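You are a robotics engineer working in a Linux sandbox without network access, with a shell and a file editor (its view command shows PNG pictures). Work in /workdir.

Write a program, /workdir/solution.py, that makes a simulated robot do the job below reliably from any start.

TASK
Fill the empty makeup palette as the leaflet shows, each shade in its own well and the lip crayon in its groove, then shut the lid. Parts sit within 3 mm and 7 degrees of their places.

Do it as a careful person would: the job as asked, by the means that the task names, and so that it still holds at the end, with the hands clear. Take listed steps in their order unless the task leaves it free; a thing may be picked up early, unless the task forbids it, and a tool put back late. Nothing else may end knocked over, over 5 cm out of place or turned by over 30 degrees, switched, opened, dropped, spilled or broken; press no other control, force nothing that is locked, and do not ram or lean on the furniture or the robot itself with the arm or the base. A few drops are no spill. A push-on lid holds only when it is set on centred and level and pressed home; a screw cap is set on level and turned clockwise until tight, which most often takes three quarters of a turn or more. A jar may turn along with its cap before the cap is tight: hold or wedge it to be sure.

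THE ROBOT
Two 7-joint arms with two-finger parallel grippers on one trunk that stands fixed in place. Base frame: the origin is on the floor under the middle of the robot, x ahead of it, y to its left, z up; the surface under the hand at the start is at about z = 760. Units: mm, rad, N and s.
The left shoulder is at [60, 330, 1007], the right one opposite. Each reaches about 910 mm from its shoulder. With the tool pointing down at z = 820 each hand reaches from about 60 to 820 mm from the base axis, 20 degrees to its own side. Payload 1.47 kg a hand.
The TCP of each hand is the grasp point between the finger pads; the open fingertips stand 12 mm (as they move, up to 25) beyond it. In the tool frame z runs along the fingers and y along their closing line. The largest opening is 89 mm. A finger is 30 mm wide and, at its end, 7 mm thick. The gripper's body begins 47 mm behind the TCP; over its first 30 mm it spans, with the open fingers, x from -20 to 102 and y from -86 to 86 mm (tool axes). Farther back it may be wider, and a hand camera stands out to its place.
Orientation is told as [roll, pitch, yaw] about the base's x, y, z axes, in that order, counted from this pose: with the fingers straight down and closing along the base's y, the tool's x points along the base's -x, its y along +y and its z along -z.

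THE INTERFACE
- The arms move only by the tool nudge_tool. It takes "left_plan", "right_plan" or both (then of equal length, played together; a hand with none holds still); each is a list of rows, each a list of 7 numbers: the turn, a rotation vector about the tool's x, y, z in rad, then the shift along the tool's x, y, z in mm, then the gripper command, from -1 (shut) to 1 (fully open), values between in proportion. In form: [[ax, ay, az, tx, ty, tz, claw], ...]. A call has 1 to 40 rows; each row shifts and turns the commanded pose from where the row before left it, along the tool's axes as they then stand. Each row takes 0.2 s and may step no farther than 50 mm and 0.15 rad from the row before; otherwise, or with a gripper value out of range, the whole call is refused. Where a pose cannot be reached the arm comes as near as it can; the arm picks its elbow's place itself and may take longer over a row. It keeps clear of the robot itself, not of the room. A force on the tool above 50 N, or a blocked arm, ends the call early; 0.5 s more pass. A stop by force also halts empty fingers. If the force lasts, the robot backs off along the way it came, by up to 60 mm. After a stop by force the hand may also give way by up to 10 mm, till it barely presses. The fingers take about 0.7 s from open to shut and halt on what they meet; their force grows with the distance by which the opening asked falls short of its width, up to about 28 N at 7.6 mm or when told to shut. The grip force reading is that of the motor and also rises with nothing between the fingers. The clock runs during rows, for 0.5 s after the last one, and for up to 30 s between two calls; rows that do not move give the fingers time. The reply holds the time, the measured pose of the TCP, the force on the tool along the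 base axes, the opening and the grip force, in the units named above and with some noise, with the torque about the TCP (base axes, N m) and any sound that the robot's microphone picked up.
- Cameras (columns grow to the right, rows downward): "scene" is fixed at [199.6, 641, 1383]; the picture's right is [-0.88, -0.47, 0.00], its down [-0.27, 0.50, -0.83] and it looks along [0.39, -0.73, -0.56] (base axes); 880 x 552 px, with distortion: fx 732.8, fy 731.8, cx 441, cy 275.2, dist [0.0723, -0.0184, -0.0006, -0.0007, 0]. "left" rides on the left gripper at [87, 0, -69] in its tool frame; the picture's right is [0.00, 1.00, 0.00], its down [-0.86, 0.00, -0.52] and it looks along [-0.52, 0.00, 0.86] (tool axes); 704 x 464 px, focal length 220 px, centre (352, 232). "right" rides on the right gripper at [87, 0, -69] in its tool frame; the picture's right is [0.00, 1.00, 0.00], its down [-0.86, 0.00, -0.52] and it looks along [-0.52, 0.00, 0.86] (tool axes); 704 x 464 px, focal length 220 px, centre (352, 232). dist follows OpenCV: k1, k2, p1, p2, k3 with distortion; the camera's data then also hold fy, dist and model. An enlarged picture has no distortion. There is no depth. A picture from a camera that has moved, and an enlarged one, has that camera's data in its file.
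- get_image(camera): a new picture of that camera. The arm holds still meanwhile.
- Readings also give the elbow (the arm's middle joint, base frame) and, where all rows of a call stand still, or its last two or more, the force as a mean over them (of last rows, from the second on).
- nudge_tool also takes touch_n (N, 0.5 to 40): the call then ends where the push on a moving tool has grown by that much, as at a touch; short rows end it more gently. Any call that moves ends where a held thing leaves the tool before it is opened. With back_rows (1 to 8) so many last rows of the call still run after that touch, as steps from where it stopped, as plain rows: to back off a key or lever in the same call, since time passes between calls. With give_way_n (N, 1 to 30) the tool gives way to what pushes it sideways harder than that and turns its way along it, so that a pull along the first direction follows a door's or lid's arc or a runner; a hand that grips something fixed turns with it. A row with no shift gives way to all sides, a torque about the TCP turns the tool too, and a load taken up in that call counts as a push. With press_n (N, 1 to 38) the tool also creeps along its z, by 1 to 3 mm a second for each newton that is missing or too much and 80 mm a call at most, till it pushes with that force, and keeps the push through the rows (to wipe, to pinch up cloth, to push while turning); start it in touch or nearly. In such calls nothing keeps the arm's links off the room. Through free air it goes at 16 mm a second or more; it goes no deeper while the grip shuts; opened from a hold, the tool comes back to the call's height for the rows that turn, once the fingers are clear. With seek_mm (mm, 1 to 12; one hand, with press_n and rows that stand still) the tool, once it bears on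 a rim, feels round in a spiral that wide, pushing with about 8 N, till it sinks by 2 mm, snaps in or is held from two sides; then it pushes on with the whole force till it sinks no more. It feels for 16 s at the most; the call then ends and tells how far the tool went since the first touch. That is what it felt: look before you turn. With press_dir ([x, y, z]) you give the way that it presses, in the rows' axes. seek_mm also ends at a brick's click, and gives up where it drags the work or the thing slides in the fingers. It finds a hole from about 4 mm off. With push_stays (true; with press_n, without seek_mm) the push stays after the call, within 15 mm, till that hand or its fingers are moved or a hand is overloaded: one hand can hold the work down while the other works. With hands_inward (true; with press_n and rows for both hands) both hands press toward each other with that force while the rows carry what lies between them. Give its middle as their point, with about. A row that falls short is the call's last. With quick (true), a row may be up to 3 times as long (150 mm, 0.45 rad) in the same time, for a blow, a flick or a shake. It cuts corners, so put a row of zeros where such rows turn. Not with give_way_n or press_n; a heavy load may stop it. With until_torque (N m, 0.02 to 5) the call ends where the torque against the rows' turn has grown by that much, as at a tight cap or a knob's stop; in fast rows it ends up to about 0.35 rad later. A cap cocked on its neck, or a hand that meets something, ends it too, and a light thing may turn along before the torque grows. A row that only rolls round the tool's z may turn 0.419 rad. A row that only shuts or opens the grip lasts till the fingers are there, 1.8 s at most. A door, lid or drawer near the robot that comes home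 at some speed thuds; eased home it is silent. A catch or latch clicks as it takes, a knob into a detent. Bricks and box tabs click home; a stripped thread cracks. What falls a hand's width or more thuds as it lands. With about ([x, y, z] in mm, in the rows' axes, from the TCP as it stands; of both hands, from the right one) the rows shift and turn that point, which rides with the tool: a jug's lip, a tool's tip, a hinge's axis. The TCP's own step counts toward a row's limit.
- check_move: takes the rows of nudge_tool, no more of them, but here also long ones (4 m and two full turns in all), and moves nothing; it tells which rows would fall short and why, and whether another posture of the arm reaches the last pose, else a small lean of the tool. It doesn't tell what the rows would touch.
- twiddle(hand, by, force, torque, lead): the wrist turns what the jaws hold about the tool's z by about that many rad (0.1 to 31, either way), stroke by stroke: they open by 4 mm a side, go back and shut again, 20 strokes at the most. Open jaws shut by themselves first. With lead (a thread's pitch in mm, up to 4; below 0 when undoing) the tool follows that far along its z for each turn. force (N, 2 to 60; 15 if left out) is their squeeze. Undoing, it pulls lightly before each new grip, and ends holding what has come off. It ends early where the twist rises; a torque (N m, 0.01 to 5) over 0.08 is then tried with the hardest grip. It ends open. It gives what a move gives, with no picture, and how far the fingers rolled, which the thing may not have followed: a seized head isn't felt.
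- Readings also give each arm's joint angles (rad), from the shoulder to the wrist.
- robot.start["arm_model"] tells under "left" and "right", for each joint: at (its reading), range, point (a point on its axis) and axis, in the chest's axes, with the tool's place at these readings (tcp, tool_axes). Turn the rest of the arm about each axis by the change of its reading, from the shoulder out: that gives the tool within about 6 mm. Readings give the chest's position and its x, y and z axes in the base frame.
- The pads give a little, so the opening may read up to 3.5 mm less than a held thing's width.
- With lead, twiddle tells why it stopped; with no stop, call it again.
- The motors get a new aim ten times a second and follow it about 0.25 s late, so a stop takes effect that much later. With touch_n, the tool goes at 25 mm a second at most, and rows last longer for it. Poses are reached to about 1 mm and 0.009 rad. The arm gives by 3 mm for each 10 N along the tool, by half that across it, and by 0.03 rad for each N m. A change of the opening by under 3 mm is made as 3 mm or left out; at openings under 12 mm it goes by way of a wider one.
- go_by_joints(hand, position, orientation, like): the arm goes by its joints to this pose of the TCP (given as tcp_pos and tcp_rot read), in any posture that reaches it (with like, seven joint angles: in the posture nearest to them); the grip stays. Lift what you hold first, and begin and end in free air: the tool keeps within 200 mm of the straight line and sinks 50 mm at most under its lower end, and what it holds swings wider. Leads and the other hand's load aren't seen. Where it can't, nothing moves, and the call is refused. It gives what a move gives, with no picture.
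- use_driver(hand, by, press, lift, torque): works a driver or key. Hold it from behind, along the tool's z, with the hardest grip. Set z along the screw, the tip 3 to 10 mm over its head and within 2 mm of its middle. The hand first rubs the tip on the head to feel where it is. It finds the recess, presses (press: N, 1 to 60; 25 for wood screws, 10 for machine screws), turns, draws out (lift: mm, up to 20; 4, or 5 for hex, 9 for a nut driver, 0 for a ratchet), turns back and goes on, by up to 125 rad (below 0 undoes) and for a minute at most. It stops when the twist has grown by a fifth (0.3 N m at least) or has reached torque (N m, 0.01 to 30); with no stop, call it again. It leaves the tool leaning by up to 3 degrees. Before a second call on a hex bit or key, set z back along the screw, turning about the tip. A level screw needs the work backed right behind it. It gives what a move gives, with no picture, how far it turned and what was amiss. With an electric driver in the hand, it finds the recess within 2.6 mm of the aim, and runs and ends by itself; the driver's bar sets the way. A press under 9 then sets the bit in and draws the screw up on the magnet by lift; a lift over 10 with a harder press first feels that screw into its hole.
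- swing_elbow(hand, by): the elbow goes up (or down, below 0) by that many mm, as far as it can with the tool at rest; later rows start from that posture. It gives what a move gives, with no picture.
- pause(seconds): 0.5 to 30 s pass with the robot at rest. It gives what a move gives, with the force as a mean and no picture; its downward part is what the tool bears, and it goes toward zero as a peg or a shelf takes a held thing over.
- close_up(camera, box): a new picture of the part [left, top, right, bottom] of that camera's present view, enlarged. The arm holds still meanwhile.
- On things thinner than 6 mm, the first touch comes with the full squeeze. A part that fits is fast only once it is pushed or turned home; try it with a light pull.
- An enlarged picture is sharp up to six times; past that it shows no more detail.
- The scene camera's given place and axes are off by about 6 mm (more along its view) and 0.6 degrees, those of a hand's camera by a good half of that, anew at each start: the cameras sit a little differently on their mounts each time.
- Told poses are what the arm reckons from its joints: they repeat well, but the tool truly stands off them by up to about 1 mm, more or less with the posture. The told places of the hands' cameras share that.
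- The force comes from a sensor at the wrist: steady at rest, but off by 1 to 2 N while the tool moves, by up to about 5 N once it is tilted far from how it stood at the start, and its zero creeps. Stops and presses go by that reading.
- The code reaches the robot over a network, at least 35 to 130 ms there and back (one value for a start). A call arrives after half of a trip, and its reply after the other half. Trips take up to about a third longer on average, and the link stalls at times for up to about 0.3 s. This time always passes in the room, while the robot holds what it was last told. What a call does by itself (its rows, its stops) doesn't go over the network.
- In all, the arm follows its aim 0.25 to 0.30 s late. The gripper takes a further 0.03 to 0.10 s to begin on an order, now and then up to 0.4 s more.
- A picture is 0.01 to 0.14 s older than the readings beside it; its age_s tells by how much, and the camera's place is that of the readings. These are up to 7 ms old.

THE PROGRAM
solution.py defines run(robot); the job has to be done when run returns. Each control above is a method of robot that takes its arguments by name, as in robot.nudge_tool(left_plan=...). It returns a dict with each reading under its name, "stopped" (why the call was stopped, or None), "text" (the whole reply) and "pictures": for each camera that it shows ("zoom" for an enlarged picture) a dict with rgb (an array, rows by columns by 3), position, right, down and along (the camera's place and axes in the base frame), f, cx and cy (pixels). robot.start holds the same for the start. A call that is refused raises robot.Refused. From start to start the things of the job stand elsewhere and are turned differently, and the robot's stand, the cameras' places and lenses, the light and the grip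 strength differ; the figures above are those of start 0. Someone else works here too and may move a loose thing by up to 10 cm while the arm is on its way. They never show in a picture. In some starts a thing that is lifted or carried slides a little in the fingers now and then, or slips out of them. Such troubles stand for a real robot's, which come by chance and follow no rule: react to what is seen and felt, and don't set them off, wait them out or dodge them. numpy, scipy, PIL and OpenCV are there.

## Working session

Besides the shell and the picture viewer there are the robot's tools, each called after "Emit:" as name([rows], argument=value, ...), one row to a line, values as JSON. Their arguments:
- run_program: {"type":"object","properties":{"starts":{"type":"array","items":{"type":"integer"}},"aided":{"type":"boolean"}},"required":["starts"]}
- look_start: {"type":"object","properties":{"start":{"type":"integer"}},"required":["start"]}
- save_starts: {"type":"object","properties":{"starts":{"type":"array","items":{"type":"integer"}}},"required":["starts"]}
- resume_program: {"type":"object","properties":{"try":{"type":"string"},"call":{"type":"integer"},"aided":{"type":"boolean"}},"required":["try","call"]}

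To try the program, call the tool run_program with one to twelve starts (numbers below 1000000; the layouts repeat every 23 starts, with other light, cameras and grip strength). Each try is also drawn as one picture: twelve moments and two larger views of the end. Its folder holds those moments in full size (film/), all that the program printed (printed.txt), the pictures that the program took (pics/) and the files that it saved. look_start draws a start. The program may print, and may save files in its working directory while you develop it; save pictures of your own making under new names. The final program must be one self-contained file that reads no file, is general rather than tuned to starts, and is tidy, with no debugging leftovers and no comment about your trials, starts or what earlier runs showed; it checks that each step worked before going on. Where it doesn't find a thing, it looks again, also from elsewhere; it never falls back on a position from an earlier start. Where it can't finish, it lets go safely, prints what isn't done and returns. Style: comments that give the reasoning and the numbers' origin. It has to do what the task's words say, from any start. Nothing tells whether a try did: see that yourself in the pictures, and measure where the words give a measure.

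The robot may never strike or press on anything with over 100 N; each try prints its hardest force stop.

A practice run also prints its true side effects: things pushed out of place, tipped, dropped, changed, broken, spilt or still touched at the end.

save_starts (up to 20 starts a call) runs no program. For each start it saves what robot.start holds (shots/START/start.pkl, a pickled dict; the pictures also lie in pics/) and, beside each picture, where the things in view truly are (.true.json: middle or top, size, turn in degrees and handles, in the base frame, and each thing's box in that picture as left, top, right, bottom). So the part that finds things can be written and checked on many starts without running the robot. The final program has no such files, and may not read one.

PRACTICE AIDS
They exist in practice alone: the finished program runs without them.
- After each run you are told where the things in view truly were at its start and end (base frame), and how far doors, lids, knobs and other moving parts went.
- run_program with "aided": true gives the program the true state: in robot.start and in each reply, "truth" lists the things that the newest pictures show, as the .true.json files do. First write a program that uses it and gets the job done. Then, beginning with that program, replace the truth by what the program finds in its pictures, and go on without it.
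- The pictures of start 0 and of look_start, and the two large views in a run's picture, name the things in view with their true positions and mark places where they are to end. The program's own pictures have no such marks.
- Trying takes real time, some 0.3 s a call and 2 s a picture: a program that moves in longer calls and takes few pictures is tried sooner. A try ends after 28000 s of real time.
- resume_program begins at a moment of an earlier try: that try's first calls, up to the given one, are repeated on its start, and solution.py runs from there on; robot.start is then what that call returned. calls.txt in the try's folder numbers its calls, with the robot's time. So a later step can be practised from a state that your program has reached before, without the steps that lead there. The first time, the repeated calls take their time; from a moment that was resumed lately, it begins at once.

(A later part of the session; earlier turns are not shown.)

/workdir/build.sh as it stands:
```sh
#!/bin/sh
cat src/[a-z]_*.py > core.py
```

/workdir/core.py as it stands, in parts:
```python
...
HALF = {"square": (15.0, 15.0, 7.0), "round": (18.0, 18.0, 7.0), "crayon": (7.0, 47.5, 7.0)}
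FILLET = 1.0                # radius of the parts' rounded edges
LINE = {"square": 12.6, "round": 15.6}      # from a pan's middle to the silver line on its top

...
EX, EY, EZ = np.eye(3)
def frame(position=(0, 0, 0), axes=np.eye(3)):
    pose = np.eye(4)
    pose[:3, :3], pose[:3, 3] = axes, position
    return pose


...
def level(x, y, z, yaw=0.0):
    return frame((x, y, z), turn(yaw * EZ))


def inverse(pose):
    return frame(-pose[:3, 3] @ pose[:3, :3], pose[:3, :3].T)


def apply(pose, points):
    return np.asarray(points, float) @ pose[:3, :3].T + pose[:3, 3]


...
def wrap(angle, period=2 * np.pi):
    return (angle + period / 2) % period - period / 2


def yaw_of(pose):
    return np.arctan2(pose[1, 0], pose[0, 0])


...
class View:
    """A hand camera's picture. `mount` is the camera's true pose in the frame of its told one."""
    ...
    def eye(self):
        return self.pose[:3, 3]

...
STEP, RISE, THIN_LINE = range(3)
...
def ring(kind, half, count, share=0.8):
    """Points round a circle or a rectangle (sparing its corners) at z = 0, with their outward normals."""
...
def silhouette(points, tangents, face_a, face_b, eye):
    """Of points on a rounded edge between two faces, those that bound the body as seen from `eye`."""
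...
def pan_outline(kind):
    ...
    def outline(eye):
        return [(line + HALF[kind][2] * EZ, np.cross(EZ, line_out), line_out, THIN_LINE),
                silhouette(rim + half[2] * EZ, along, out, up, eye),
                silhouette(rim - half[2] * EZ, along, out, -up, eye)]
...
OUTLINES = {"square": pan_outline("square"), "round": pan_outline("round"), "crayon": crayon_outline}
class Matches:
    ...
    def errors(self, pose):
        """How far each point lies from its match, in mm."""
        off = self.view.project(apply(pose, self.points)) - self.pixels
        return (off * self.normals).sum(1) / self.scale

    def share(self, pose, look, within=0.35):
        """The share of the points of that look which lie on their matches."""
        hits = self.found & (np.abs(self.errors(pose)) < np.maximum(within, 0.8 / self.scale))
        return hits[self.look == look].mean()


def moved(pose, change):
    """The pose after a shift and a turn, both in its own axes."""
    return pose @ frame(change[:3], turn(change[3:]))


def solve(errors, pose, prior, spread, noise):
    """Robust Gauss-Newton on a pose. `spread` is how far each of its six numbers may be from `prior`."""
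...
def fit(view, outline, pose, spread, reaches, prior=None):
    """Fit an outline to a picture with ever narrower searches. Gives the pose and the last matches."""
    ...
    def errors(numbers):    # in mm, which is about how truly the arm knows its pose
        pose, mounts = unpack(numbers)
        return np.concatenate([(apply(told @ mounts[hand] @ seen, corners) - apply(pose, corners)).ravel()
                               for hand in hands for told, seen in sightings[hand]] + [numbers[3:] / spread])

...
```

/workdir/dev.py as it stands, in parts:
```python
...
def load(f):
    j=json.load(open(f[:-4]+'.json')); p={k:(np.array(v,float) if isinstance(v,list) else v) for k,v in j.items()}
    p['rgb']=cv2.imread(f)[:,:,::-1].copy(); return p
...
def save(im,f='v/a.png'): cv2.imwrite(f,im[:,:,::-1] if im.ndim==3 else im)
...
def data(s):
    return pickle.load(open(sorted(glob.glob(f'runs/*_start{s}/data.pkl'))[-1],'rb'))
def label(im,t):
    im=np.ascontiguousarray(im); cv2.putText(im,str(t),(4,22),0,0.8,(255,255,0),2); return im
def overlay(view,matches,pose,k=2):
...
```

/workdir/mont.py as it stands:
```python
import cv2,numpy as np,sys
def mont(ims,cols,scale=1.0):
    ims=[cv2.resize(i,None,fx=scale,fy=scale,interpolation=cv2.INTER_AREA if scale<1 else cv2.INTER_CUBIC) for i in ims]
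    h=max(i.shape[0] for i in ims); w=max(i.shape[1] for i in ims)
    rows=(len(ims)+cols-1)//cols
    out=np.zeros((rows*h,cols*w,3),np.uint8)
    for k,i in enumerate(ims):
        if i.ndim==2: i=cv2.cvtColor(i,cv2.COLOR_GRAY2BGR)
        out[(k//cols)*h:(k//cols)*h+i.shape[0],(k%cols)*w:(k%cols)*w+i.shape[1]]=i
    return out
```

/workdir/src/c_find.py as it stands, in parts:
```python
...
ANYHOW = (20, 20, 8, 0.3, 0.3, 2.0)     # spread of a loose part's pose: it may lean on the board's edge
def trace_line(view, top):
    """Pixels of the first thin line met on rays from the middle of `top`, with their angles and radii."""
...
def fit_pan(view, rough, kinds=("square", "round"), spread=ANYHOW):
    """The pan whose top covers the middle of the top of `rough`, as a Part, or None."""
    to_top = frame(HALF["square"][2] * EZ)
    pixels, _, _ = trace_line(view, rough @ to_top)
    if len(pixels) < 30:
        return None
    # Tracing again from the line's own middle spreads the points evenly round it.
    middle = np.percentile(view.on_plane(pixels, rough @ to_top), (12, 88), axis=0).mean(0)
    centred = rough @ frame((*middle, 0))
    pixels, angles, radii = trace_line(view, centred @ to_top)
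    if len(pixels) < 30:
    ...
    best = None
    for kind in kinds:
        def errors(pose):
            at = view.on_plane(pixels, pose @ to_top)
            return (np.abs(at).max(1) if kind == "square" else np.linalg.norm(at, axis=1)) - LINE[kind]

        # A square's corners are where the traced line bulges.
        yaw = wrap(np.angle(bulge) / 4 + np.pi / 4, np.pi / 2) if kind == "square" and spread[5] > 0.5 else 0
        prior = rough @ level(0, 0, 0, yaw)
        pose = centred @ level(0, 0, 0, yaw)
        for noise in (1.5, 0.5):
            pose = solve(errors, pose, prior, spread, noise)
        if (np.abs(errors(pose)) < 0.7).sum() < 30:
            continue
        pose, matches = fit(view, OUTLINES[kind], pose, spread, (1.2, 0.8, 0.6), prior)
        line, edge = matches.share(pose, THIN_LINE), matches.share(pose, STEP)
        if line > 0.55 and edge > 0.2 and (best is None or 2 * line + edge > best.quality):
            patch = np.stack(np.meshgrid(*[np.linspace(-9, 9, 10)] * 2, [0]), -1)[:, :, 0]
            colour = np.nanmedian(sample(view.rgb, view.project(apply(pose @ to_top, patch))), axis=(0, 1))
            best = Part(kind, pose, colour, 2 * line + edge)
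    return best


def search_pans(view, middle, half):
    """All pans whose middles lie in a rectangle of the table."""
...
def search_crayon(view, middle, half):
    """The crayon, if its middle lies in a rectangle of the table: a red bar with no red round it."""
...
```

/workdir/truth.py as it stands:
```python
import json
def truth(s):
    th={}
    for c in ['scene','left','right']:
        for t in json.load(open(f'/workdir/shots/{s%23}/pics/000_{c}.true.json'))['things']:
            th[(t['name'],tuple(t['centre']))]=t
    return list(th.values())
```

View /workdir/v/a.png

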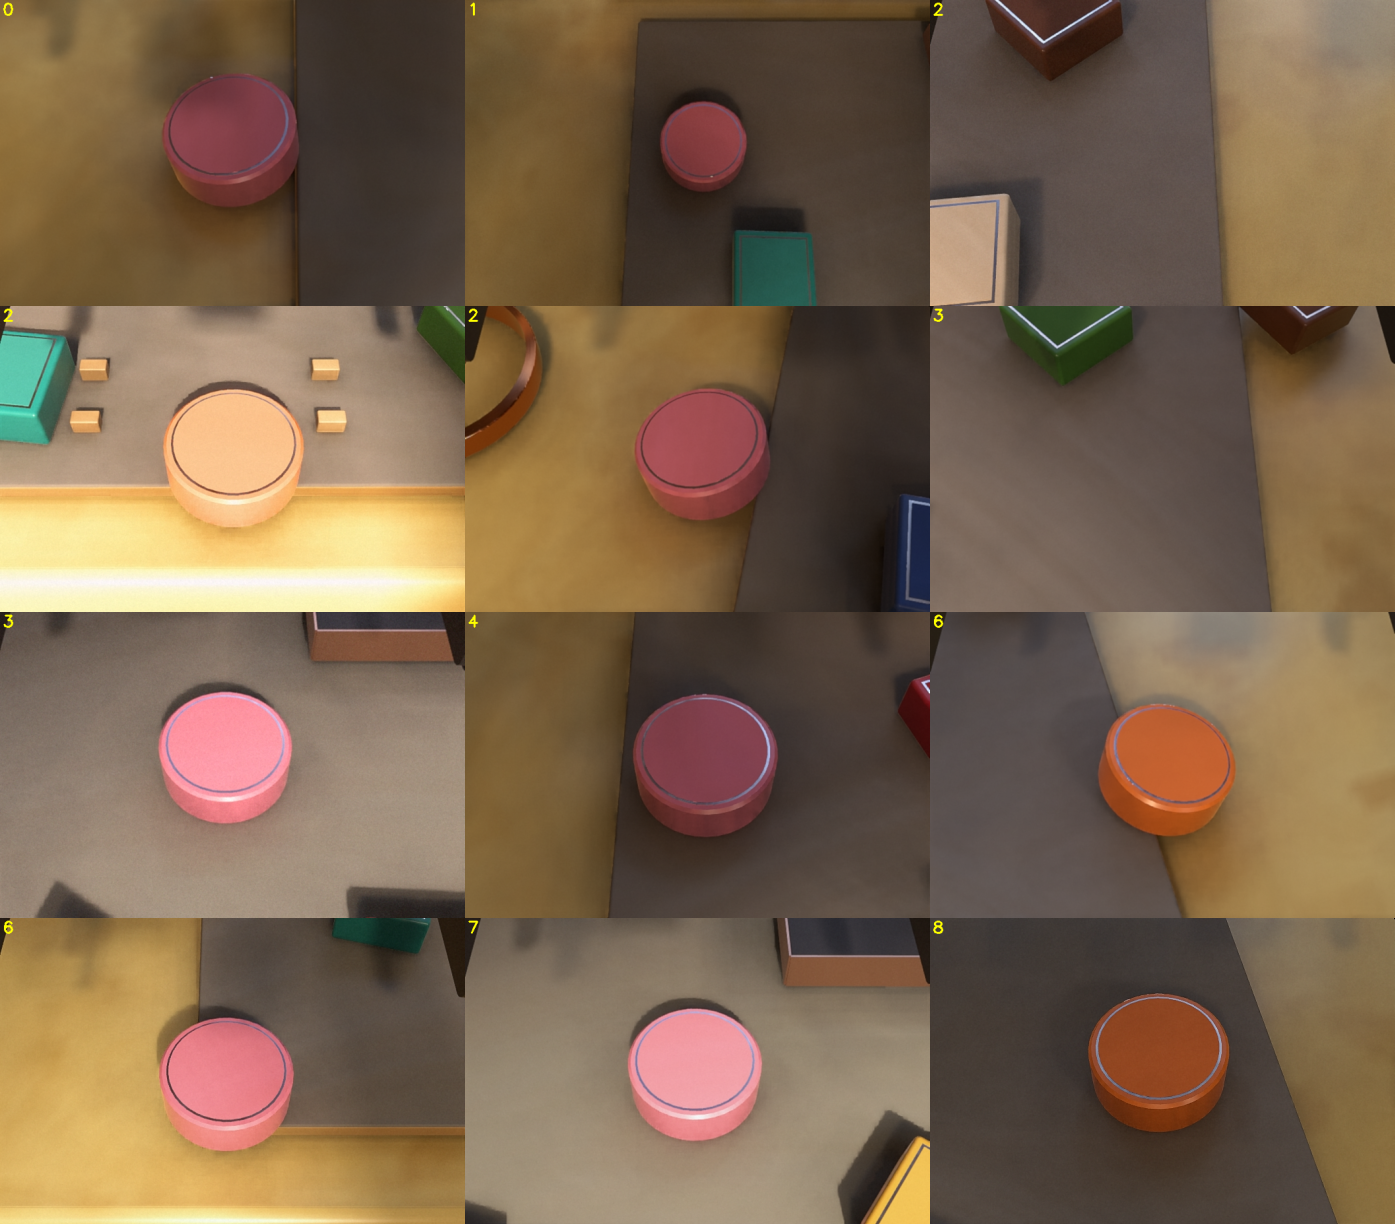

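```bash
cd /workdir && cat > t_line.py <<'E'
from core import *
import core
from dev import *
np.set_printoptions(suppress=True,precision=2,linewidth=170)
M=pickle.load(open('cal.pkl','rb'))
def mk(kind,L,H,F=1.0,grow=0):
    half=np.array(HALF[kind])-F+grow
    line,lo=ring(kind,(L,L),64,.85); rim,out=ring(kind,half,48); al,up=np.cross(EZ,out),np.tile(EZ,(len(rim),1))
    def o(eye):
        core.FILLET=F
        return [(line+H*EZ,np.cross(EZ,lo),lo,THIN_LINE),silhouette(rim+half[2]*EZ,al,out,up,eye),silhouette(rim-half[2]*EZ,al,out,-up,eye)]
    return o
for kind,L,H in (('square',12.6,7.1),('round',16.2,7.2)):
  items=[]
  for s in range(13):
    for m in data(s)['meta']:
        if m['tag']!='part' or 'crayon' in m['thing']['name']: continue
        t=m['thing']
        if ('blush' in t['name'])!=(kind=='round') or t['tilt']>0 or m['tcp'][0][2]>900: continue
        v=View(m['pic'],M[s][1][m['hand']]); items.append([v,level(*t['centre'],np.radians(t['yaw']) if kind=='square' else 0),t])
  items=items[:30]
  for F in (0.6,1.0,1.4):
    x=np.array([L,H])
    for it in range(5):
        o=mk(kind,*x,F); A=[];b=[];res=[]
        for i in items:
            v,p,t=i; p,mt=fit(v,o,p,(20,20,8,.002,.002,.3),(2,1.2,.8) if it==0 else (.8,.6)); i[1]=p
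            if mt.share(p,THIN_LINE)<.7: continue
            e=mt.errors(p); ok=mt.found&(abs(e)<.5)
            J=np.column_stack([(mt.errors(moved(p,d))-e)/d.sum() for d in np.diag([1e-2]*3+[1e-4]*3)[[0,1,2]+[5]*(kind=='square')]])
            pts=mt.points.copy(); K=[]
            for d in np.eye(2)*.01:
                mt.points=np.vstack([g[0] for g in mk(kind,*(x+d),F)(apply(inverse(p),v.eye))]); 
                if len(mt.points)!=len(pts): break
                K.append((mt.errors(p)-e)/.01)
            mt.points=pts
            if len(K)<2: continue
            K=np.array(K).T[ok]; J=J[ok]; Q=np.eye(ok.sum())-J@np.linalg.pinv(J)
            A.append(Q@K); b.append(Q@e[ok]); res.append([*(p[:3,3]-t['centre']),np.sqrt(np.mean(e[ok]**2)),ok.mean()])
        x-=np.linalg.lstsq(np.vstack(A),np.concatenate(b),rcond=None)[0]
    print(kind,F,x,len(res),np.mean(res,0),np.std(res,0),np.mean(res,0)[3].round(4))
E
python t_line.py
```

```text
square 0.6 [12.71  7.33] 27 [ 1.28 -0.15 -1.24  0.06  1.  ] [0.46 0.57 0.43 0.03 0.02] 0.0649
square 1.0 [12.62  7.24] 28 [ 0.55 -0.11 -0.18  0.05  0.99] [0.58 0.56 0.41 0.02 0.04] 0.0508
square 1.4 [12.53  7.14] 28 [-0.05 -0.09  0.77  0.05  0.99] [0.55 0.56 0.4  0.02 0.03] 0.0511
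round 0.6 [15.91  7.43] 11 [ 0.76 -0.33 -0.65  0.11  0.97] [0.69 0.68 0.91 0.04 0.06] 0.1111
round 1.0 [15.81  7.31] 12 [ 0.43 -0.14 -0.1   0.07  0.98] [0.5  0.87 0.17 0.01 0.05] 0.0691Traceback (most recent call last):
  File "/workdir/t_line.py", line 40, in <module>
    x-=np.linalg.lstsq(np.vstack(A),np.concatenate(b),rcond=None)[0]
                       ~~~~~~~~~^^^
    return _nx.concatenate(arrs, 0, dtype=dtype, casting=casting)
           ~~~~~~~~~~~~~~~^^^^^^^^^^^^^^^^^^^^^^^^^^^^^^^^^^^^^^^
ValueError: need at least one array to concatenate
```

```bash
cd /workdir && python - <<'E'
s=open('/workdir/src/a_head.py').read()
s=s.replace('''FILLET = 1.0  ''','''FILLET = 1.1  ''').replace('''LINE = {"square": 12.6, "round": 15.6}      # from a pan's middle to the silver line on its top''','''LINE = {"square": 12.6, "round": 15.8}      # from a pan's axis to the silver line on its top
LINE_Z = 7.25               # that line is a wire which stands a little proud''')
open('/workdir/src/a_head.py','w').write(s)
s=open('/workdir/src/b_fit.py').read()
s=s.replace("line + HALF[kind][2] * EZ","line + LINE_Z * EZ")
open('/workdir/src/b_fit.py','w').write(s)
s=open('/workdir/src/c_find.py').read()
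s=s.replace('''to_top = frame(HALF["square"][2] * EZ)''','to_top = frame(LINE_Z * EZ)')
open('/workdir/src/c_find.py','w').write(s)
E
./build.sh; cat > t1.py <<'E'
from core import *
from dev import *
np.set_printoptions(suppress=True,precision=2,linewidth=170)
M=pickle.load(open('cal.pkl','rb'))
ims=[]
for s in range(13):
    for m in data(s)['meta']:
        if m['tag']!='part' or 'blush' not in m['thing']['name']: continue
        t=m['thing']; v=View(m['pic'],M[s][1][m['hand']])
        r=frame(np.array(t['centre'])+[2,-2,0])
        p=fit_pan(v,r)
        pix,a,rad=trace_line(v,r@frame(LINE_Z*EZ))
        pose,mt=fit(v,OUTLINES['round'],frame(t['centre']),ANYHOW,(3,2,1.2,.8,.6))
        print(s,p is not None,len(pix),mt.share(pose,THIN_LINE).round(2),mt.share(pose,STEP).round(2))
        if p is None:
            im=overlay(v,mt,pose,2)[::-1,::-1].copy()
            for q in pix: cv2.circle(im,tuple((q*2+.5).astype(int).tolist()),3,(0,255,255),1)
            ims.append(im[::-1,::-1][230:700,470:940])
save(mont(ims[:9],3))
E
python t1.py
```

```text
0 True 72 1.0 0.94
0 True 72 1.0 1.0
1 True 72 1.0 1.0
1 True 72 0.98 0.98
2 True 72 1.0 1.0
2 True 72 1.0 0.9
3 True 72 1.0 1.0
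3 True 72 1.0 1.0
4 True 72 1.0 1.0
4 True 72 1.0 1.0
5 True 72 1.0 1.0
5 True 72 1.0 0.98
6 False 66 1.0 0.83
6 True 72 1.0 1.0
7 True 72 1.0 1.0
7 True 72 1.0 1.0
8 True 72 0.55 0.79
8 True 72 1.0 1.0
9 True 72 1.0 1.0
9 True 72 1.0 1.0
10 True 72 1.0 0.96
10 True 72 1.0 0.94
11 True 72 1.0 1.0
11 True 72 1.0 1.0
12 False 72 0.41 0.94
12 True 72 0.31 0.48
```

View /workdir/v/a.png

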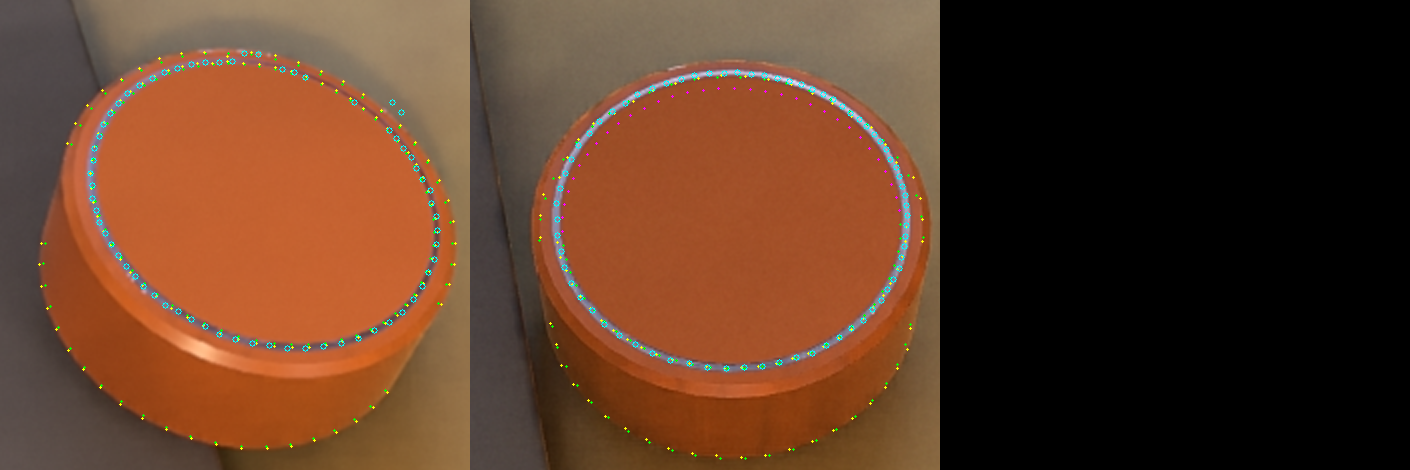

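```bash
cd /workdir && python - <<'E'
s=open('/workdir/src/c_find.py').read()
s=s.replace('''        prior = rough @ level(0, 0, 0, yaw)
        pose = centred @ level(0, 0, 0, yaw)
        for noise in (1.5, 0.5):
            pose = solve(errors, pose, prior, spread, noise)
''','''        prior, pose = rough @ level(0, 0, 0, yaw), centred @ level(0, 0, 0, yaw)
        free = (*spread[:5], spread[5] if kind == "square" else 1e-3)
        for noise in (1.5, 0.5):
            pose = solve(errors, pose, prior, free, noise)
''').replace("fit(view, OUTLINES[kind], pose, spread, (1.2, 0.8, 0.6), prior)","fit(view, OUTLINES[kind], pose, free, (1.2, 0.8, 0.6), prior)")
open('/workdir/src/c_find.py','w').write(s)
E
./build.sh; python t_pan.py; cat > t_search.py <<'E'
from core import *
from dev import *
import time
np.set_printoptions(suppress=True,precision=1,linewidth=170)
M=pickle.load(open('cal.pkl','rb'))
for s in range(13):
    D=data(s); c=D['case']['centre']; seen={}; t0=time.time(); extra=[]; cr=[]
    for m in D['meta']:
        if m['tag']!='survey': continue
        v=View(m['pic'],M[s][1][m['hand']]); mid=m['tcp'][0][:2]+[-20,0]
        for p in search_pans(v,mid,(230,230)):
            t=min(D['parts'],key=lambda t:np.linalg.norm(p.pose[:2,3]-t['centre'][:2])); d=p.pose[:3,3]-t['centre']
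            if np.linalg.norm(d)<8 and ('blush' in t['name'])==(p.kind=='round'): seen.setdefault(tuple(t['centre']),[]).append(round(float(np.linalg.norm(d)),1))
            else: extra.append((p.kind,p.pose[:3,3].round().tolist(),round(float(p.quality),2),p.colour))
        p=search_crayon(v,mid,(230,230)); t=[t for t in D['parts'] if 'crayon' in t['name']][0]
        if p: cr.append((p.pose[:3,3]-t['centre'],round(np.degrees(wrap(yaw_of(p.pose)+np.pi/2-np.radians(t['yaw']),np.pi)),1),round(p.quality,2)))
    print(s,round(time.time()-t0,1),'missed',[(t['name'][:5],t['centre'],t['tilt']) for t in D['parts'] if tuple(t['centre']) not in seen and 'crayon' not in t['name']],'extra',extra,'\n    crayon',t['centre'],t['tilt'],cr,list(seen.values()))
E
python t_search.py
```

```text
2 [478.0, -176.0, 773.0] 0 NONE
3 [521.0, -211.0, 773.0] 0 NONE
10 [518.0, 284.0, 773.0] 0 NONE
0 0 25 [  0.24  -0.28  -0.2    0.54   0.03   3.     0.   940.1 ] [0.45 0.77 0.56 0.69 0.44 0.01 0.   0.53]
0 1 76 [  0.59  -0.21  -0.04   0.25  -0.01   3.     0.   835.3 ] [0.6  0.7  0.53 0.5  0.56 0.04 0.   0.57]
1 0 6 [ -0.09  -0.09   0.31   0.57   0.     3.     1.   940.35] [0.41 0.47 0.26 0.09 0.   0.02 0.   0.27]
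1 1 20 [  0.28  -0.27   0.12   0.09   0.     3.     1.   835.2 ] [0.63 0.93 0.44 0.36 0.   0.02 0.   0.45]
0 11.9 missed [('eyesh', [731.0, -293.0, 773.0], 20), ('eyesh', [528.0, -147.0, 773.0], 0), ('blush', [664.0, 268.0, 769.0], 9)] extra [('square', [527.0, -153.0, 796.0], 2.04, array([153.8,  91.6,  62.6], dtype=float32)), ('square', [770.0, -138.0, 766.0], 2.03, array([167.4, 141.5, 109.7], dtype=float32)), ('square', [691.0, -123.0, 770.0], 1.77, array([41.7, 35.7, 37.8], dtype=float32)), ('square', [751.0, 239.0, 784.0], 1.71, array([159.9, 135.4, 105.9], dtype=float32)), ('square', [471.0, 166.0, 810.0], 2.39, array([254.8, 226. , 114.4], dtype=float32)), ('square', [661.0, -46.0, 790.0], 1.83, array([98.3, 82.8, 72.9], dtype=float32)), ('square', [625.0, -15.0, 778.0], 1.67, array([133.8, 118. , 107.8], dtype=float32)), ('square', [416.0, 199.0, 786.0], 1.56, array([241. , 176.2, 109.9], dtype=float32))] 
    crayon [534.0, -250.0, 773.0] 0 [(array([ 0.9, -1.4, -3.8]), np.float64(-0.3), np.float64(1.0)), (array([ 0.2, -3.5, -3.8]), np.float64(-0.9), np.float64(0.93))] [[2.0, 2.4, 5.9], [2.2], [4.8, 2.5], [3.1, 3.2], [4.7], [1.9], [0.7]]
1 10.6 missed [('eyesh', [773.0, -347.0, 771.0], 14), ('eyesh', [541.0, -282.0, 773.0], 0), ('eyesh', [600.0, 220.0, 767.0], 0), ('eyesh', [567.0, 154.0, 773.0], 0), ('eyesh', [667.0, 142.0, 773.0], 0), ('eyesh', [543.0, -218.0, 773.0], 0)] extra [('square', [539.0, -284.0, 766.0], 2.81, array([108.9,  63. ,  42.2], dtype=float32)), ('square', [546.0, -222.0, 801.0], 2.07, array([102.2, 144.1,  60.2], dtype=float32)), ('square', [724.0, -19.0, 776.0], 1.69, array([97.1, 81.3, 70.4], dtype=float32)), ('square', [579.0, 76.0, 800.0], 2.1, array([169.9, 113. ,  34.9], dtype=float32)), ('square', [678.0, -60.0, 774.0], 1.64, array([99.4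, 85.8, 77.1], dtype=float32)), ('square', [806.0, 319.0, 775.0], 1.52, array([110.3,  87.9,  64.7], dtype=float32))] 
    crayon [525.0, -37.0, 773.0] 0 [(array([-0.4, -0.9,  0.7]), np.float64(0.2), np.float64(0.76)), (array([ 92.3, 129.8,   3.7]), np.float64(22.8), np.float64(0.64)), (array([-0. , -0.5,  0.6]), np.float64(0.0), np.float64(1.0))] [[1.4], [1.7], [0.7], [5.6, 7.3]]
2 12.0 missed [('eyesh', [466.0, 292.0, 773.0], 0), ('eyesh', [419.0, -6.0, 773.0], 0), ('blush', [560.0, 366.0, 770.0], 11), ('blush', [372.0, 73.0, 773.0], 0)] extra [('round', [373.0, 67.0, 784.0], 1.64, array([242.1, 189.2, 137.3], dtype=float32)), ('square', [473.0, -171.0, 801.0], 2.36, array([178.6, 147.6, 122.2], dtype=float32)), ('square', [597.0, -20.0, 762.0], 1.92, array([35.8, 30.1, 33.1], dtype=float32)), ('square', [561.0, 57.0, 791.0], 1.83, array([93.4, 77.6, 65.5], dtype=float32)), ('square', [459.0, 292.0, 810.0], 2.24, array([205.1, 140.8,  49. ], dtype=float32)), ('square', [613.0, 180.0, 793.0], 2.11, array([90. , 68.4, 40. ], dtype=float32))] 
    crayon [371.0, -110.0, 773.0] 0 [(array([0. , 0.8, 1. ]), np.float64(-0.3), np.float64(0.97)), (array([-0.8,  0.5,  0.3]), np.float64(-0.3), np.float64(0.74))] [[3.0, 2.7], [2.1, 3.4], [2.3], [2.5], [2.1], [6.1]]
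3 11.9 missed [('eyesh', [457.0, -83.0, 771.0], 13), ('eyesh', [587.0, -259.0, 770.0], 9), ('eyesh', [484.0, -132.0, 773.0], 0), ('eyesh', [502.0, 271.0, 773.0], 0), ('blush', [531.0, 174.0, 773.0], 0)] extra [('square', [760.0, 296.0, 768.0], 1.82, array([124.6, 102.2,  79.7], dtype=float32)), ('square', [406.0, 442.0, 767.0], 1.54, array([106.4,  62.9,  30.4], dtype=float32)), ('square', [429.0, 449.0, 769.0], 1.84, array([109.3,  64.7,  31.5], dtype=float32)), ('square', [431.0, 414.0, 773.0], 1.53, array([113.8,  68.1,  33.6], dtype=float32)), ('square', [430.0, 32.0, 769.0], 1.65, array([103.2,  67. ,  37.1], dtype=float32)), ('square', [430.0, 109.0, 768.0], 1.88, array([167.3, 117.3,  67.8], dtype=float32)), ('square', [486.0, -125.0, 782.0], 1.95, array([156.2,  90.8, 167.1], dtype=float32)), ('square', [753.0, 290.0, 783.0], 1.64, array([127.4, 102.3,  78.2], dtype=float32)), ('square', [729.0, 139.0, 770.0], 1.94, array([51.5, 39.6, 30.3], dtype=float32)), ('square', [817.0, 24.0, 770.0], 1.61, array([67. , 54.3, 39.6], dtype=float32)), ('square', [824.0, 142.0, 764.0], 1.89, array([102.7,  81.3,  61.1], dtype=float32))] 
    crayon [475.0, 94.0, 773.0] 0 [(array([0.3, 0.7, 0.6]), np.float64(0.4), np.float64(1.0)), (array([0.6, 0.6, 1.1]), np.float64(0.3), np.float64(0.99)), (array([ 0.2,  0.4, -0.3]), np.float64(0.4), np.float64(0.99))] [[5.2, 5.5], [0.3], [5.0], [2.7, 0.5], [6.7]]
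4 10.4 missed [('eyesh', [544.0, 155.0, 773.0], 0), ('eyesh', [587.0, 36.0, 773.0], 0), ('blush', [694.0, 177.0, 773.0], 0), ('blush', [567.0, -162.0, 773.0], 0)] extra [('round', [568.0, -169.0, 789.0], 1.72, array([254.9, 147.6,  78.5], dtype=float32)), ('square', [672.0, -52.0, 789.0], 1.97, array([105.4,  89.2,  79.7], dtype=float32)), ('square', [545.0, 152.0, 787.0], 2.7, array([255. , 194.2,  70.4], dtype=float32))] 
    crayon [547.0, -70.0, 773.0] 0 [(array([ 0.5, -0.8,  0.2]), np.float64(0.1), np.float64(0.94)), (array([0.7, 0.2, 0.1]), np.float64(-0.4), np.float64(0.91))] [[4.6], [2.7], [1.3], [2.5], [0.4, 0.9], [4.7, 2.0]]
5 11.2 missed [('eyesh', [463.0, -359.0, 767.0], 0), ('eyesh', [472.0, 220.0, 767.0], 0)] extra [('square', [456.0, -352.0, 788.0], 1.76, array([99.6, 57.1, 41.3], dtype=float32)), ('square', [675.0, -187.0, 771.0], 2.01, array([169.2, 138.4, 106.4], dtype=float32)), ('square', [688.0, 64.0, 779.0], 1.71, array([206.5, 168.3, 126.4], dtype=float32)), ('square', [673.0, 55.0, 772.0], 1.59, array([195.1, 158.2, 118.4], dtype=float32)), ('square', [666.0, -11.0, 773.0], 1.75, array([161.9, 142.1, 110.9], dtype=float32)), ('square', [419.0, 6.0, 798.0], 2.28, array([243.9, 198.3,  90.7], dtype=float32)), ('square', [333.0, 35.0, 771.0], 1.53, array([230.9, 176.4, 107.1], dtype=float32)), ('square', [658.0, 193.0, 776.0], 1.61, array([185.4, 164.1, 131. ], dtype=float32)), ('square', [658.0, -83.0, 774.0], 1.46, array([162.2, 141.6, 109.2], dtype=float32))] 
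    crayon [368.0, 38.0, 773.0] 0 [(array([ 0.1, -0.3,  1.5]), np.float64(0.5), np.float64(0.86)), (array([ 0.2, -0.7, -1.3]), np.float64(0.5), np.float64(1.0)), (array([0. , 0.4, 0.5]), np.float64(0.8), np.float64(0.94))] [[4.2], [0.6, 1.4, 1.0], [1.6], [3.0], [1.7, 1.1], [5.5], [1.5, 0.8], [4.1]]
6 11.1 missed [('eyesh', [478.0, 24.0, 773.0], 0), ('eyesh', [535.0, -178.0, 773.0], 0), ('eyesh', [472.0, -252.0, 773.0], 0), ('blush', [477.0, 141.0, 773.0], 0), ('blush', [576.0, -398.0, 771.0], 15)] extra [('round', [479.0, 134.0, 800.0], 1.97, array([239.8, 131.9, 140.8], dtype=float32)), ('square', [620.0, -145.0, 789.0], 1.99, array([103.1,  90.2,  84. ], dtype=float32)), ('square', [436.0, 266.0, 773.0], 1.92, array([120.3,  70.6,  32.3], dtype=float32)), ('square', [762.0, 145.0, 775.0], 1.46, array([178. , 148.2, 110.4], dtype=float32)), ('square', [761.0, 86.0, 782.0], 1.68, array([91.4, 72.6, 53.7], dtype=float32)), ('square', [771.0, 61.0, 770.0], 1.64, array([171.8, 143.3, 106.3], dtype=float32)), ('square', [723.0, -227.0, 776.0], 1.82, array([60. , 46.2, 34.7], dtype=float32)), ('square', [755.0, 141.0, 779.0], 1.6, array([160.2, 133.8,  99.4], dtype=float32))] 
    crayon [526.0, -65.0, 773.0] 0 [(array([ 2.5, -0.9, -3.9]), np.float64(-0.4), np.float64(0.71)), (array([-0.5,  2.3, -2.9]), np.float64(-0.6), np.float64(0.99)), (array([0.7, 0.3, 0.4]), np.float64(-0.4), np.float64(1.0)), (array([ 0.3, -0.2,  0.5]), np.float64(-0.3), np.float64(0.96))] [[4.3, 2.2], [5.0], [4.1, 1.0], [4.4], [1.7]]
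7 12.1 missed [('eyesh', [353.0, -133.0, 770.0], 13), ('eyesh', [468.0, -204.0, 773.0], 0), ('eyesh', [439.0, -40.0, 773.0], 0), ('blush', [435.0, 175.0, 773.0], 0)] extra [('square', [635.0, -65.0, 769.0], 1.76, array([78.5, 60.5, 40.9], dtype=float32)), ('square', [674.0, -88.0, 771.0], 2.12, array([137.8, 112.4,  86. ], dtype=float32)), ('square', [593.0, -71.0, 766.0], 1.97, array([30.6, 26.1, 29.2], dtype=float32)), ('square', [677.0, 222.0, 769.0], 1.59, array([166.2, 135.2, 100.2], dtype=float32)), ('square', [393.0, 123.0, 793.0], 1.96, array([228. , 186.3,  84.4], dtype=float32)), ('square', [333.0, 415.0, 772.0], 1.59, array([108.1,  66.1,  30.9], dtype=float32)), ('square', [393.0, 113.0, 785.0], 2.18, array([254.8, 221.9, 104.2], dtype=float32)), ('square', [658.0, 294.0, 777.0], 1.6, array([189.4, 164.8, 128. ], dtype=float32))] 
    crayon [397.0, 30.0, 773.0] 0 [(array([-0.3, -0. ,  0.3]), np.float64(-0.4), np.float64(0.97)), (array([-0.1, -0.1,  0.5]), np.float64(0.1), np.float64(0.99)), (array([-0. ,  1. ,  1.6]), np.float64(0.2), np.float64(0.9)), (array([-0.1,  0.1, -0.2]), np.float64(0.1), np.float64(0.89))] [[3.3], [2.4], [0.5], [1.2], [0.9], [0.9]]
8 11.5 missed [('eyesh', [509.0, -349.0, 773.0], 0), ('eyesh', [541.0, -160.0, 773.0], 0)] extra [('square', [537.0, -176.0, 804.0], 2.28, array([ 79.9, 104.8, 164.3], dtype=float32)), ('square', [651.0, -138.0, 804.0], 2.14, array([86.1, 72.7, 62.3], dtype=float32)), ('square', [609.0, -138.0, 804.0], 1.88, array([137.9, 117.7,  99.3], dtype=float32)), ('square', [508.0, -356.0, 765.0], 2.12, array([90.7, 52.8, 34.7], dtype=float32)), ('square', [497.0, -208.0, 799.0], 2.12, array([108.8, 153.6,  61.5], dtype=float32)), ('square', [622.0, -38.0, 789.0], 1.49, array([132. , 112.4,  92.1], dtype=float32)),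 ('square', [603.0, -51.0, 818.0], 1.94, array([143.2, 118.6, 100.1], dtype=float32)), ('square', [652.0, -97.0, 802.0], 1.84, array([83.7, 67.6, 57.1], dtype=float32)), ('square', [662.0, -148.0, 786.0], 1.97, array([76.5, 61.6, 51.6], dtype=float32)), ('square', [619.0, -146.0, 789.0], 2.11, array([120. ,  99.6,  87.5], dtype=float32)), ('square', [435.0, 268.0, 767.0], 1.76, array([127.8,  73. ,  32. ], dtype=float32)), ('square', [761.0, 143.0, 774.0], 1.64, array([187.6, 150.7, 108.5], dtype=float32)), ('round', [686.0, 107.0, 786.0], 1.77, array([176.3,  81.7,  84.7], dtype=float32)), ('round', [613.0, -190.0, 805.0], 1.86, array([115.5,  98.2,  88. ], dtype=float32)), ('square', [540.0, -153.0, 797.0], 1.82, array([ 85.9, 108.9, 174.6], dtype=float32)), ('square', [556.0, -277.0, 791.0], 2.56, array([234.7, 192.6, 155.1], dtype=float32)), ('square', [757.0, 141.0, 776.0], 1.66, array([184.3, 148.4, 106.7], dtype=float32))] 
    crayon [487.0, -21.0, 773.0] 0 [(array([ 0.6, -0.3,  0.8]), np.float64(0.1), np.float64(0.89)), (array([-0.1, -2.4, -3.4]), np.float64(-0.1), np.float64(1.0)), (array([228.5, -29.6,  -2.3]), np.float64(43.4), np.float64(0.73))] [[1.1, 1.2], [5.3, 2.4], [1.4], [4.4], [7.1], [4.3], [2.3], [1.7]]
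9 11.8 missed [('eyesh', [548.0, -205.0, 770.0], 10), ('eyesh', [518.0, 171.0, 773.0], 0)] extra [('square', [549.0, -204.0, 779.0], 2.29, array([199.6, 168.4, 137.4], dtype=float32)), ('square', [433.0, -87.0, 771.0], 1.33, array([100.9,  61.1,  27.6], dtype=float32)), ('square', [615.0, 67.0, 797.0], 1.89, array([148. , 127.8, 111.7], dtype=float32)), ('square', [776.0, 205.0, 771.0], 1.79, array([165.7, 136.8, 105. ], dtype=float32)), ('square', [423.0, 271.0, 778.0], 1.35, array([243.1, 170.2, 102.9], dtype=float32)), ('square', [438.0, 462.0, 772.0], 1.84, array([133.9,  77.8,  36.4], dtype=float32)), ('square', [437.0, 495.0, 768.0], 1.75, array([126.3,  73.2,  34. ], dtype=float32)), ('square', [620.0, 227.0, 787.0], 1.76, array([98. , 52. , 94.8], dtype=float32)), ('square', [734.0, -35.0, 763.0], 1.77, array([76.3, 57.2, 37. ], dtype=float32)), ('square', [727.0, -16.0, 774.0], 1.44, array([80.9, 59.7, 37. ], dtype=float32)), ('square', [805.0, 25.0, 770.0], 1.69, array([60. , 45.5, 32.4], dtype=float32)), ('square', [470.0, 64.0, 778.0], 1.75, array([126.2, 227.2, 198.3], dtype=float32)), ('square', [727.0, 185.0, 789.0], 1.68, array([52.6, 39.9, 26. ], dtype=float32)), ('square', [753.0, 337.0, 785.0], 1.92, array([172.5, 139.1, 101.9], dtype=float32))] 
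    crayon [524.0, 43.0, 773.0] 68 [(array([ 1.4, -0. ,  0.3]), np.float64(-0.5), np.float64(0.99)), (array([ 1.6, -0.3,  2.3]), np.float64(-0.5), np.float64(0.99)), (array([ 1.5, -0.9, -1.6]), np.float64(-0.6), np.float64(1.0)), (array([ 1.3, -0.5, -0.8]), np.float64(-0.4), np.float64(0.99))] [[1.5], [4.3], [1.5], [1.6, 3.9], [1.0], [2.1, 1.0], [5.5], [1.1]]
10 13.0 missed [] extra [('round', [434.0, -141.0, 788.0], 1.65, array([254.5, 168.6, 102.1], dtype=float32)), ('square', [380.0, 452.0, 757.0], 1.68, array([108.3,  63.4,  29. ], dtype=float32)), ('square', [383.0, 418.0, 768.0], 1.65, array([117. ,  69.2,  31.8], dtype=float32)), ('square', [624.0, -10.0, 774.0], 1.99, array([81.7, 66.3, 56.4], dtype=float32)), ('square', [675.0, -78.0, 774.0], 1.78, array([75.4, 53.7, 36. ], dtype=float32)), ('square', [645.0, 95.0, 769.0], 1.72, array([31.7, 25.4, 26.7], dtype=float32))] 
    crayon [457.0, 120.0, 773.0] 0 [(array([ 0.2, -0.2,  0.4]), np.float64(0.2), np.float64(0.99)), (array([0.2, 0.2, 1.3]), np.float64(0.1), np.float64(1.0)), (array([ 0.6, -0.2,  0.1]), np.float64(-0.0), np.float64(0.97))] [[5.3, 1.3, 2.6], [0.8], [6.2], [1.8, 1.6], [1.3, 3.0], [0.7], [0.8], [6.3], [4.3], [3.1]]
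11 12.4 missed [('eyesh', [515.0, -157.0, 773.0], 0), ('eyesh', [479.0, 199.0, 773.0], 0), ('eyesh', [588.0, -358.0, 770.0], 13)] extra [('square', [533.0, -317.0, 798.0], 2.38, array([164.1, 134.8, 110. ], dtype=float32)), ('square', [722.0, -175.0, 785.0], 2.0, array([52.6, 40.7, 31.6], dtype=float32)), ('square', [692.0, -175.0, 768.0], 1.82, array([28.6, 23.5, 25. ], dtype=float32)), ('square', [720.0, -106.0, 781.0], 1.88, array([59.6, 43.7, 26.5], dtype=float32)), ('square', [774.0, 55.0, 771.0], 1.93, array([155.8, 126.5,  97. ], dtype=float32)), ('square', [695.0, -178.0, 763.0], 1.62, array([25.1, 18.4, 17.7], dtype=float32)), ('round', [506.0, 86.0, 799.0], 1.46, array([191.1,  97.7, 104.2], dtype=float32)), ('square', [562.0, 97.0, 793.0], 2.1, array([168.8, 112.4,  37.6], dtype=float32)), ('round', [508.0, 70.0, 801.0], 1.84, array([183.4,  93.8, 100. ], dtype=float32)), ('square', [803.0, -125.0, 774.0], 1.48, array([49.9, 38.6, 29.6], dtype=float32))] 
    crayon [497.0, -70.0, 773.0] 0 [(array([ 0. , -1.7,  0.7]), np.float64(-0.0), np.float64(0.96)), (array([-0.3, -1.4,  0.5]), np.float64(0.0), np.float64(0.94)), (array([-0. , -0.1,  1.5]), np.float64(0.1), np.float64(0.94)), (array([-0.2, -1. ,  0.4]), np.float64(-0.1), np.float64(0.91))] [[3.5, 2.6], [2.9], [7.3], [3.2, 1.4], [5.2], [5.3], [4.1]]
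12 12.3 missed [('eyesh', [738.0, 221.0, 769.0], 7), ('eyesh', [553.0, 36.0, 773.0], 0), ('blush', [677.0, 203.0, 772.0], 20)] extra [('square', [656.0, -257.0, 800.0], 2.2, array([162.2, 137.4, 114.8], dtype=float32)), ('square', [486.0, -235.0, 772.0], 1.48, array([110. ,  67.4,  30. ], dtype=float32)), ('square', [487.0, -260.0, 770.0], 1.6, array([113.7,  69.6,  30. ], dtype=float32)), ('square', [776.0, 32.0, 789.0], 1.78, array([81.4, 59.9, 35.5], dtype=float32)), ('square', [714.0, -95.0, 787.0], 2.04, array([66.4, 52.6, 43.3], dtype=float32)), ('square', [665.0, -88.0, 795.0], 1.64, array([102.4,  86.5,  74.1], dtype=float32)), ('square', [485.0, 38.0, 767.0], 2.05, array([91.1, 54.5, 23.4], dtype=float32)), ('square', [484.0, 349.0, 762.0], 1.42, array([106.4,  60.7,  25.8], dtype=float32)), ('square', [486.0, 107.0, 772.0], 1.67, array([75.2, 40.5, 11.4], dtype=float32)), ('square', [487.0, 82.0, 773.0], 1.51, array([81. , 45.8, 15.2], dtype=float32)), ('square', [810.0, 195.0, 776.0], 1.36, array([141.7, 112.6,  83.6], dtype=float32)), ('square', [828.0, 112.0, 762.0], 1.96, array([154.7, 124.3,  90.5], dtype=float32)), ('square', [865.0, -76.0, 772.0], 1.55, array([54.2, 41.1, 27.7], dtype=float32)), ('square', [808.0, 193.0, 777.0], 1.73, array([166.7, 134.3,  99. ], dtype=float32)), ('square', [883.0, 40.0, 769.0], 2.18, array([85.7, 65. , 42.8], dtype=float32))] 
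    crayon [578.0, -113.0, 773.0] 0 [(array([ 1. ,  5.6, -4.8]), np.float64(-0.6), np.float64(0.99)), (array([0.8, 1.1, 0.8]), np.float64(0.3), np.float64(0.96)), (array([1. , 1.9, 0.3]), np.float64(0.1), np.float64(1.0)), (array([0.9, 0.7, 0.1]), np.float64(0.2), np.float64(1.0))] [[2.0], [4.2], [2.6, 3.8], [1.9], [6.2, 3.3], [4.3], [3.8]]
```

```bash
cd /workdir && python -c "
from dev import *
ims=[label(m['pic']['rgb'][::-1,::-1],s) for s in (0,1,4) for m in data(s)['meta'] if m['tag'] in('leaflet','panel')]
save(mont(ims,2))
from truth import truth
for s in (0,1,4,18):
  for t in truth(s):
    if 'refill' not in t['name'] or 'case' in t['name']: print(s,{k:v for k,v in t.items() if k in('name','centre','size','yaw','tilt')})
" | awk '!a[$0]++'
```

```text
0 {'name': 'refill case', 'centre': [637.0, -20.0, 773.0], 'size': [232.0, 128.0, 14.0], 'yaw': -90.0, 'tilt': 0}
0 {'name': 'lip crayon', 'centre': [534.0, -250.0, 773.0], 'size': [95.0, 14.0, 14.0], 'yaw': -24.0, 'tilt': 0}
0 {'name': 'project board', 'centre': [602.0, -20.0, 765.0], 'size': [540.0, 270.0, 11.0], 'yaw': -90.0, 'tilt': 0}
0 {'name': 'refill case lid', 'centre': [746.0, -20.0, 833.0]}
1 {'name': 'refill case', 'centre': [712.0, -55.0, 773.0], 'size': [232.0, 128.0, 14.0], 'yaw': 89.0, 'tilt': 0}
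1 {'name': 'lip crayon', 'centre': [525.0, -37.0, 773.0], 'size': [95.0, 14.0, 14.0], 'yaw': -75.0, 'tilt': 0}
1 {'name': 'refill case lid', 'centre': [603.0, -53.0, 833.0]}
1 {'name': 'project board', 'centre': [652.0, -70.0, 765.0], 'size': [540.0, 270.0, 11.0], 'yaw': -90.0, 'tilt': 0}
1 {'name': 'bangle', 'centre': [677.0, 310.0, 765.0], 'size': [68.0, 68.0, 10.0], 'yaw': -89.0, 'tilt': 0}
4 {'name': 'refill case', 'centre': [714.0, -75.0, 773.0], 'size': [232.0, 128.0, 14.0], 'yaw': 92.0, 'tilt': 0}
4 {'name': 'lip crayon', 'centre': [547.0, -70.0, 773.0], 'size': [95.0, 14.0, 14.0], 'yaw': -90.0, 'tilt': 0}
4 {'name': 'refill case lid', 'centre': [605.0, -78.0, 833.0]}
4 {'name': 'project board', 'centre': [652.0, -70.0, 765.0], 'size': [540.0, 270.0, 11.0], 'yaw': -90.0, 'tilt': 0}
4 {'name': 'bangle', 'centre': [699.0, 345.0, 765.0], 'size': [68.0, 68.0, 10.0], 'yaw': -58.0, 'tilt': 0}
18 {'name': 'refill case', 'centre': [608.0, -108.0, 773.0], 'size': [232.0, 128.0, 14.0], 'yaw': 89.0, 'tilt': 0}
18 {'name': 'lip crayon', 'centre': [422.0, -228.0, 773.0], 'size': [95.0, 14.0, 14.0], 'yaw': -86.0, 'tilt': 0}
18 {'name': 'refill case lid', 'centre': [500.0, -106.0, 833.0]}
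18 {'name': 'project board', 'centre': [552.0, -101.0, 765.0], 'size': [540.0, 270.0, 11.0], 'yaw': -90.0, 'tilt': 0}
18 {'name': 'bangle', 'centre': [629.0, 238.0, 765.0], 'size': [68.0, 68.0, 10.0], 'yaw': -79.0, 'tilt': 0}
```

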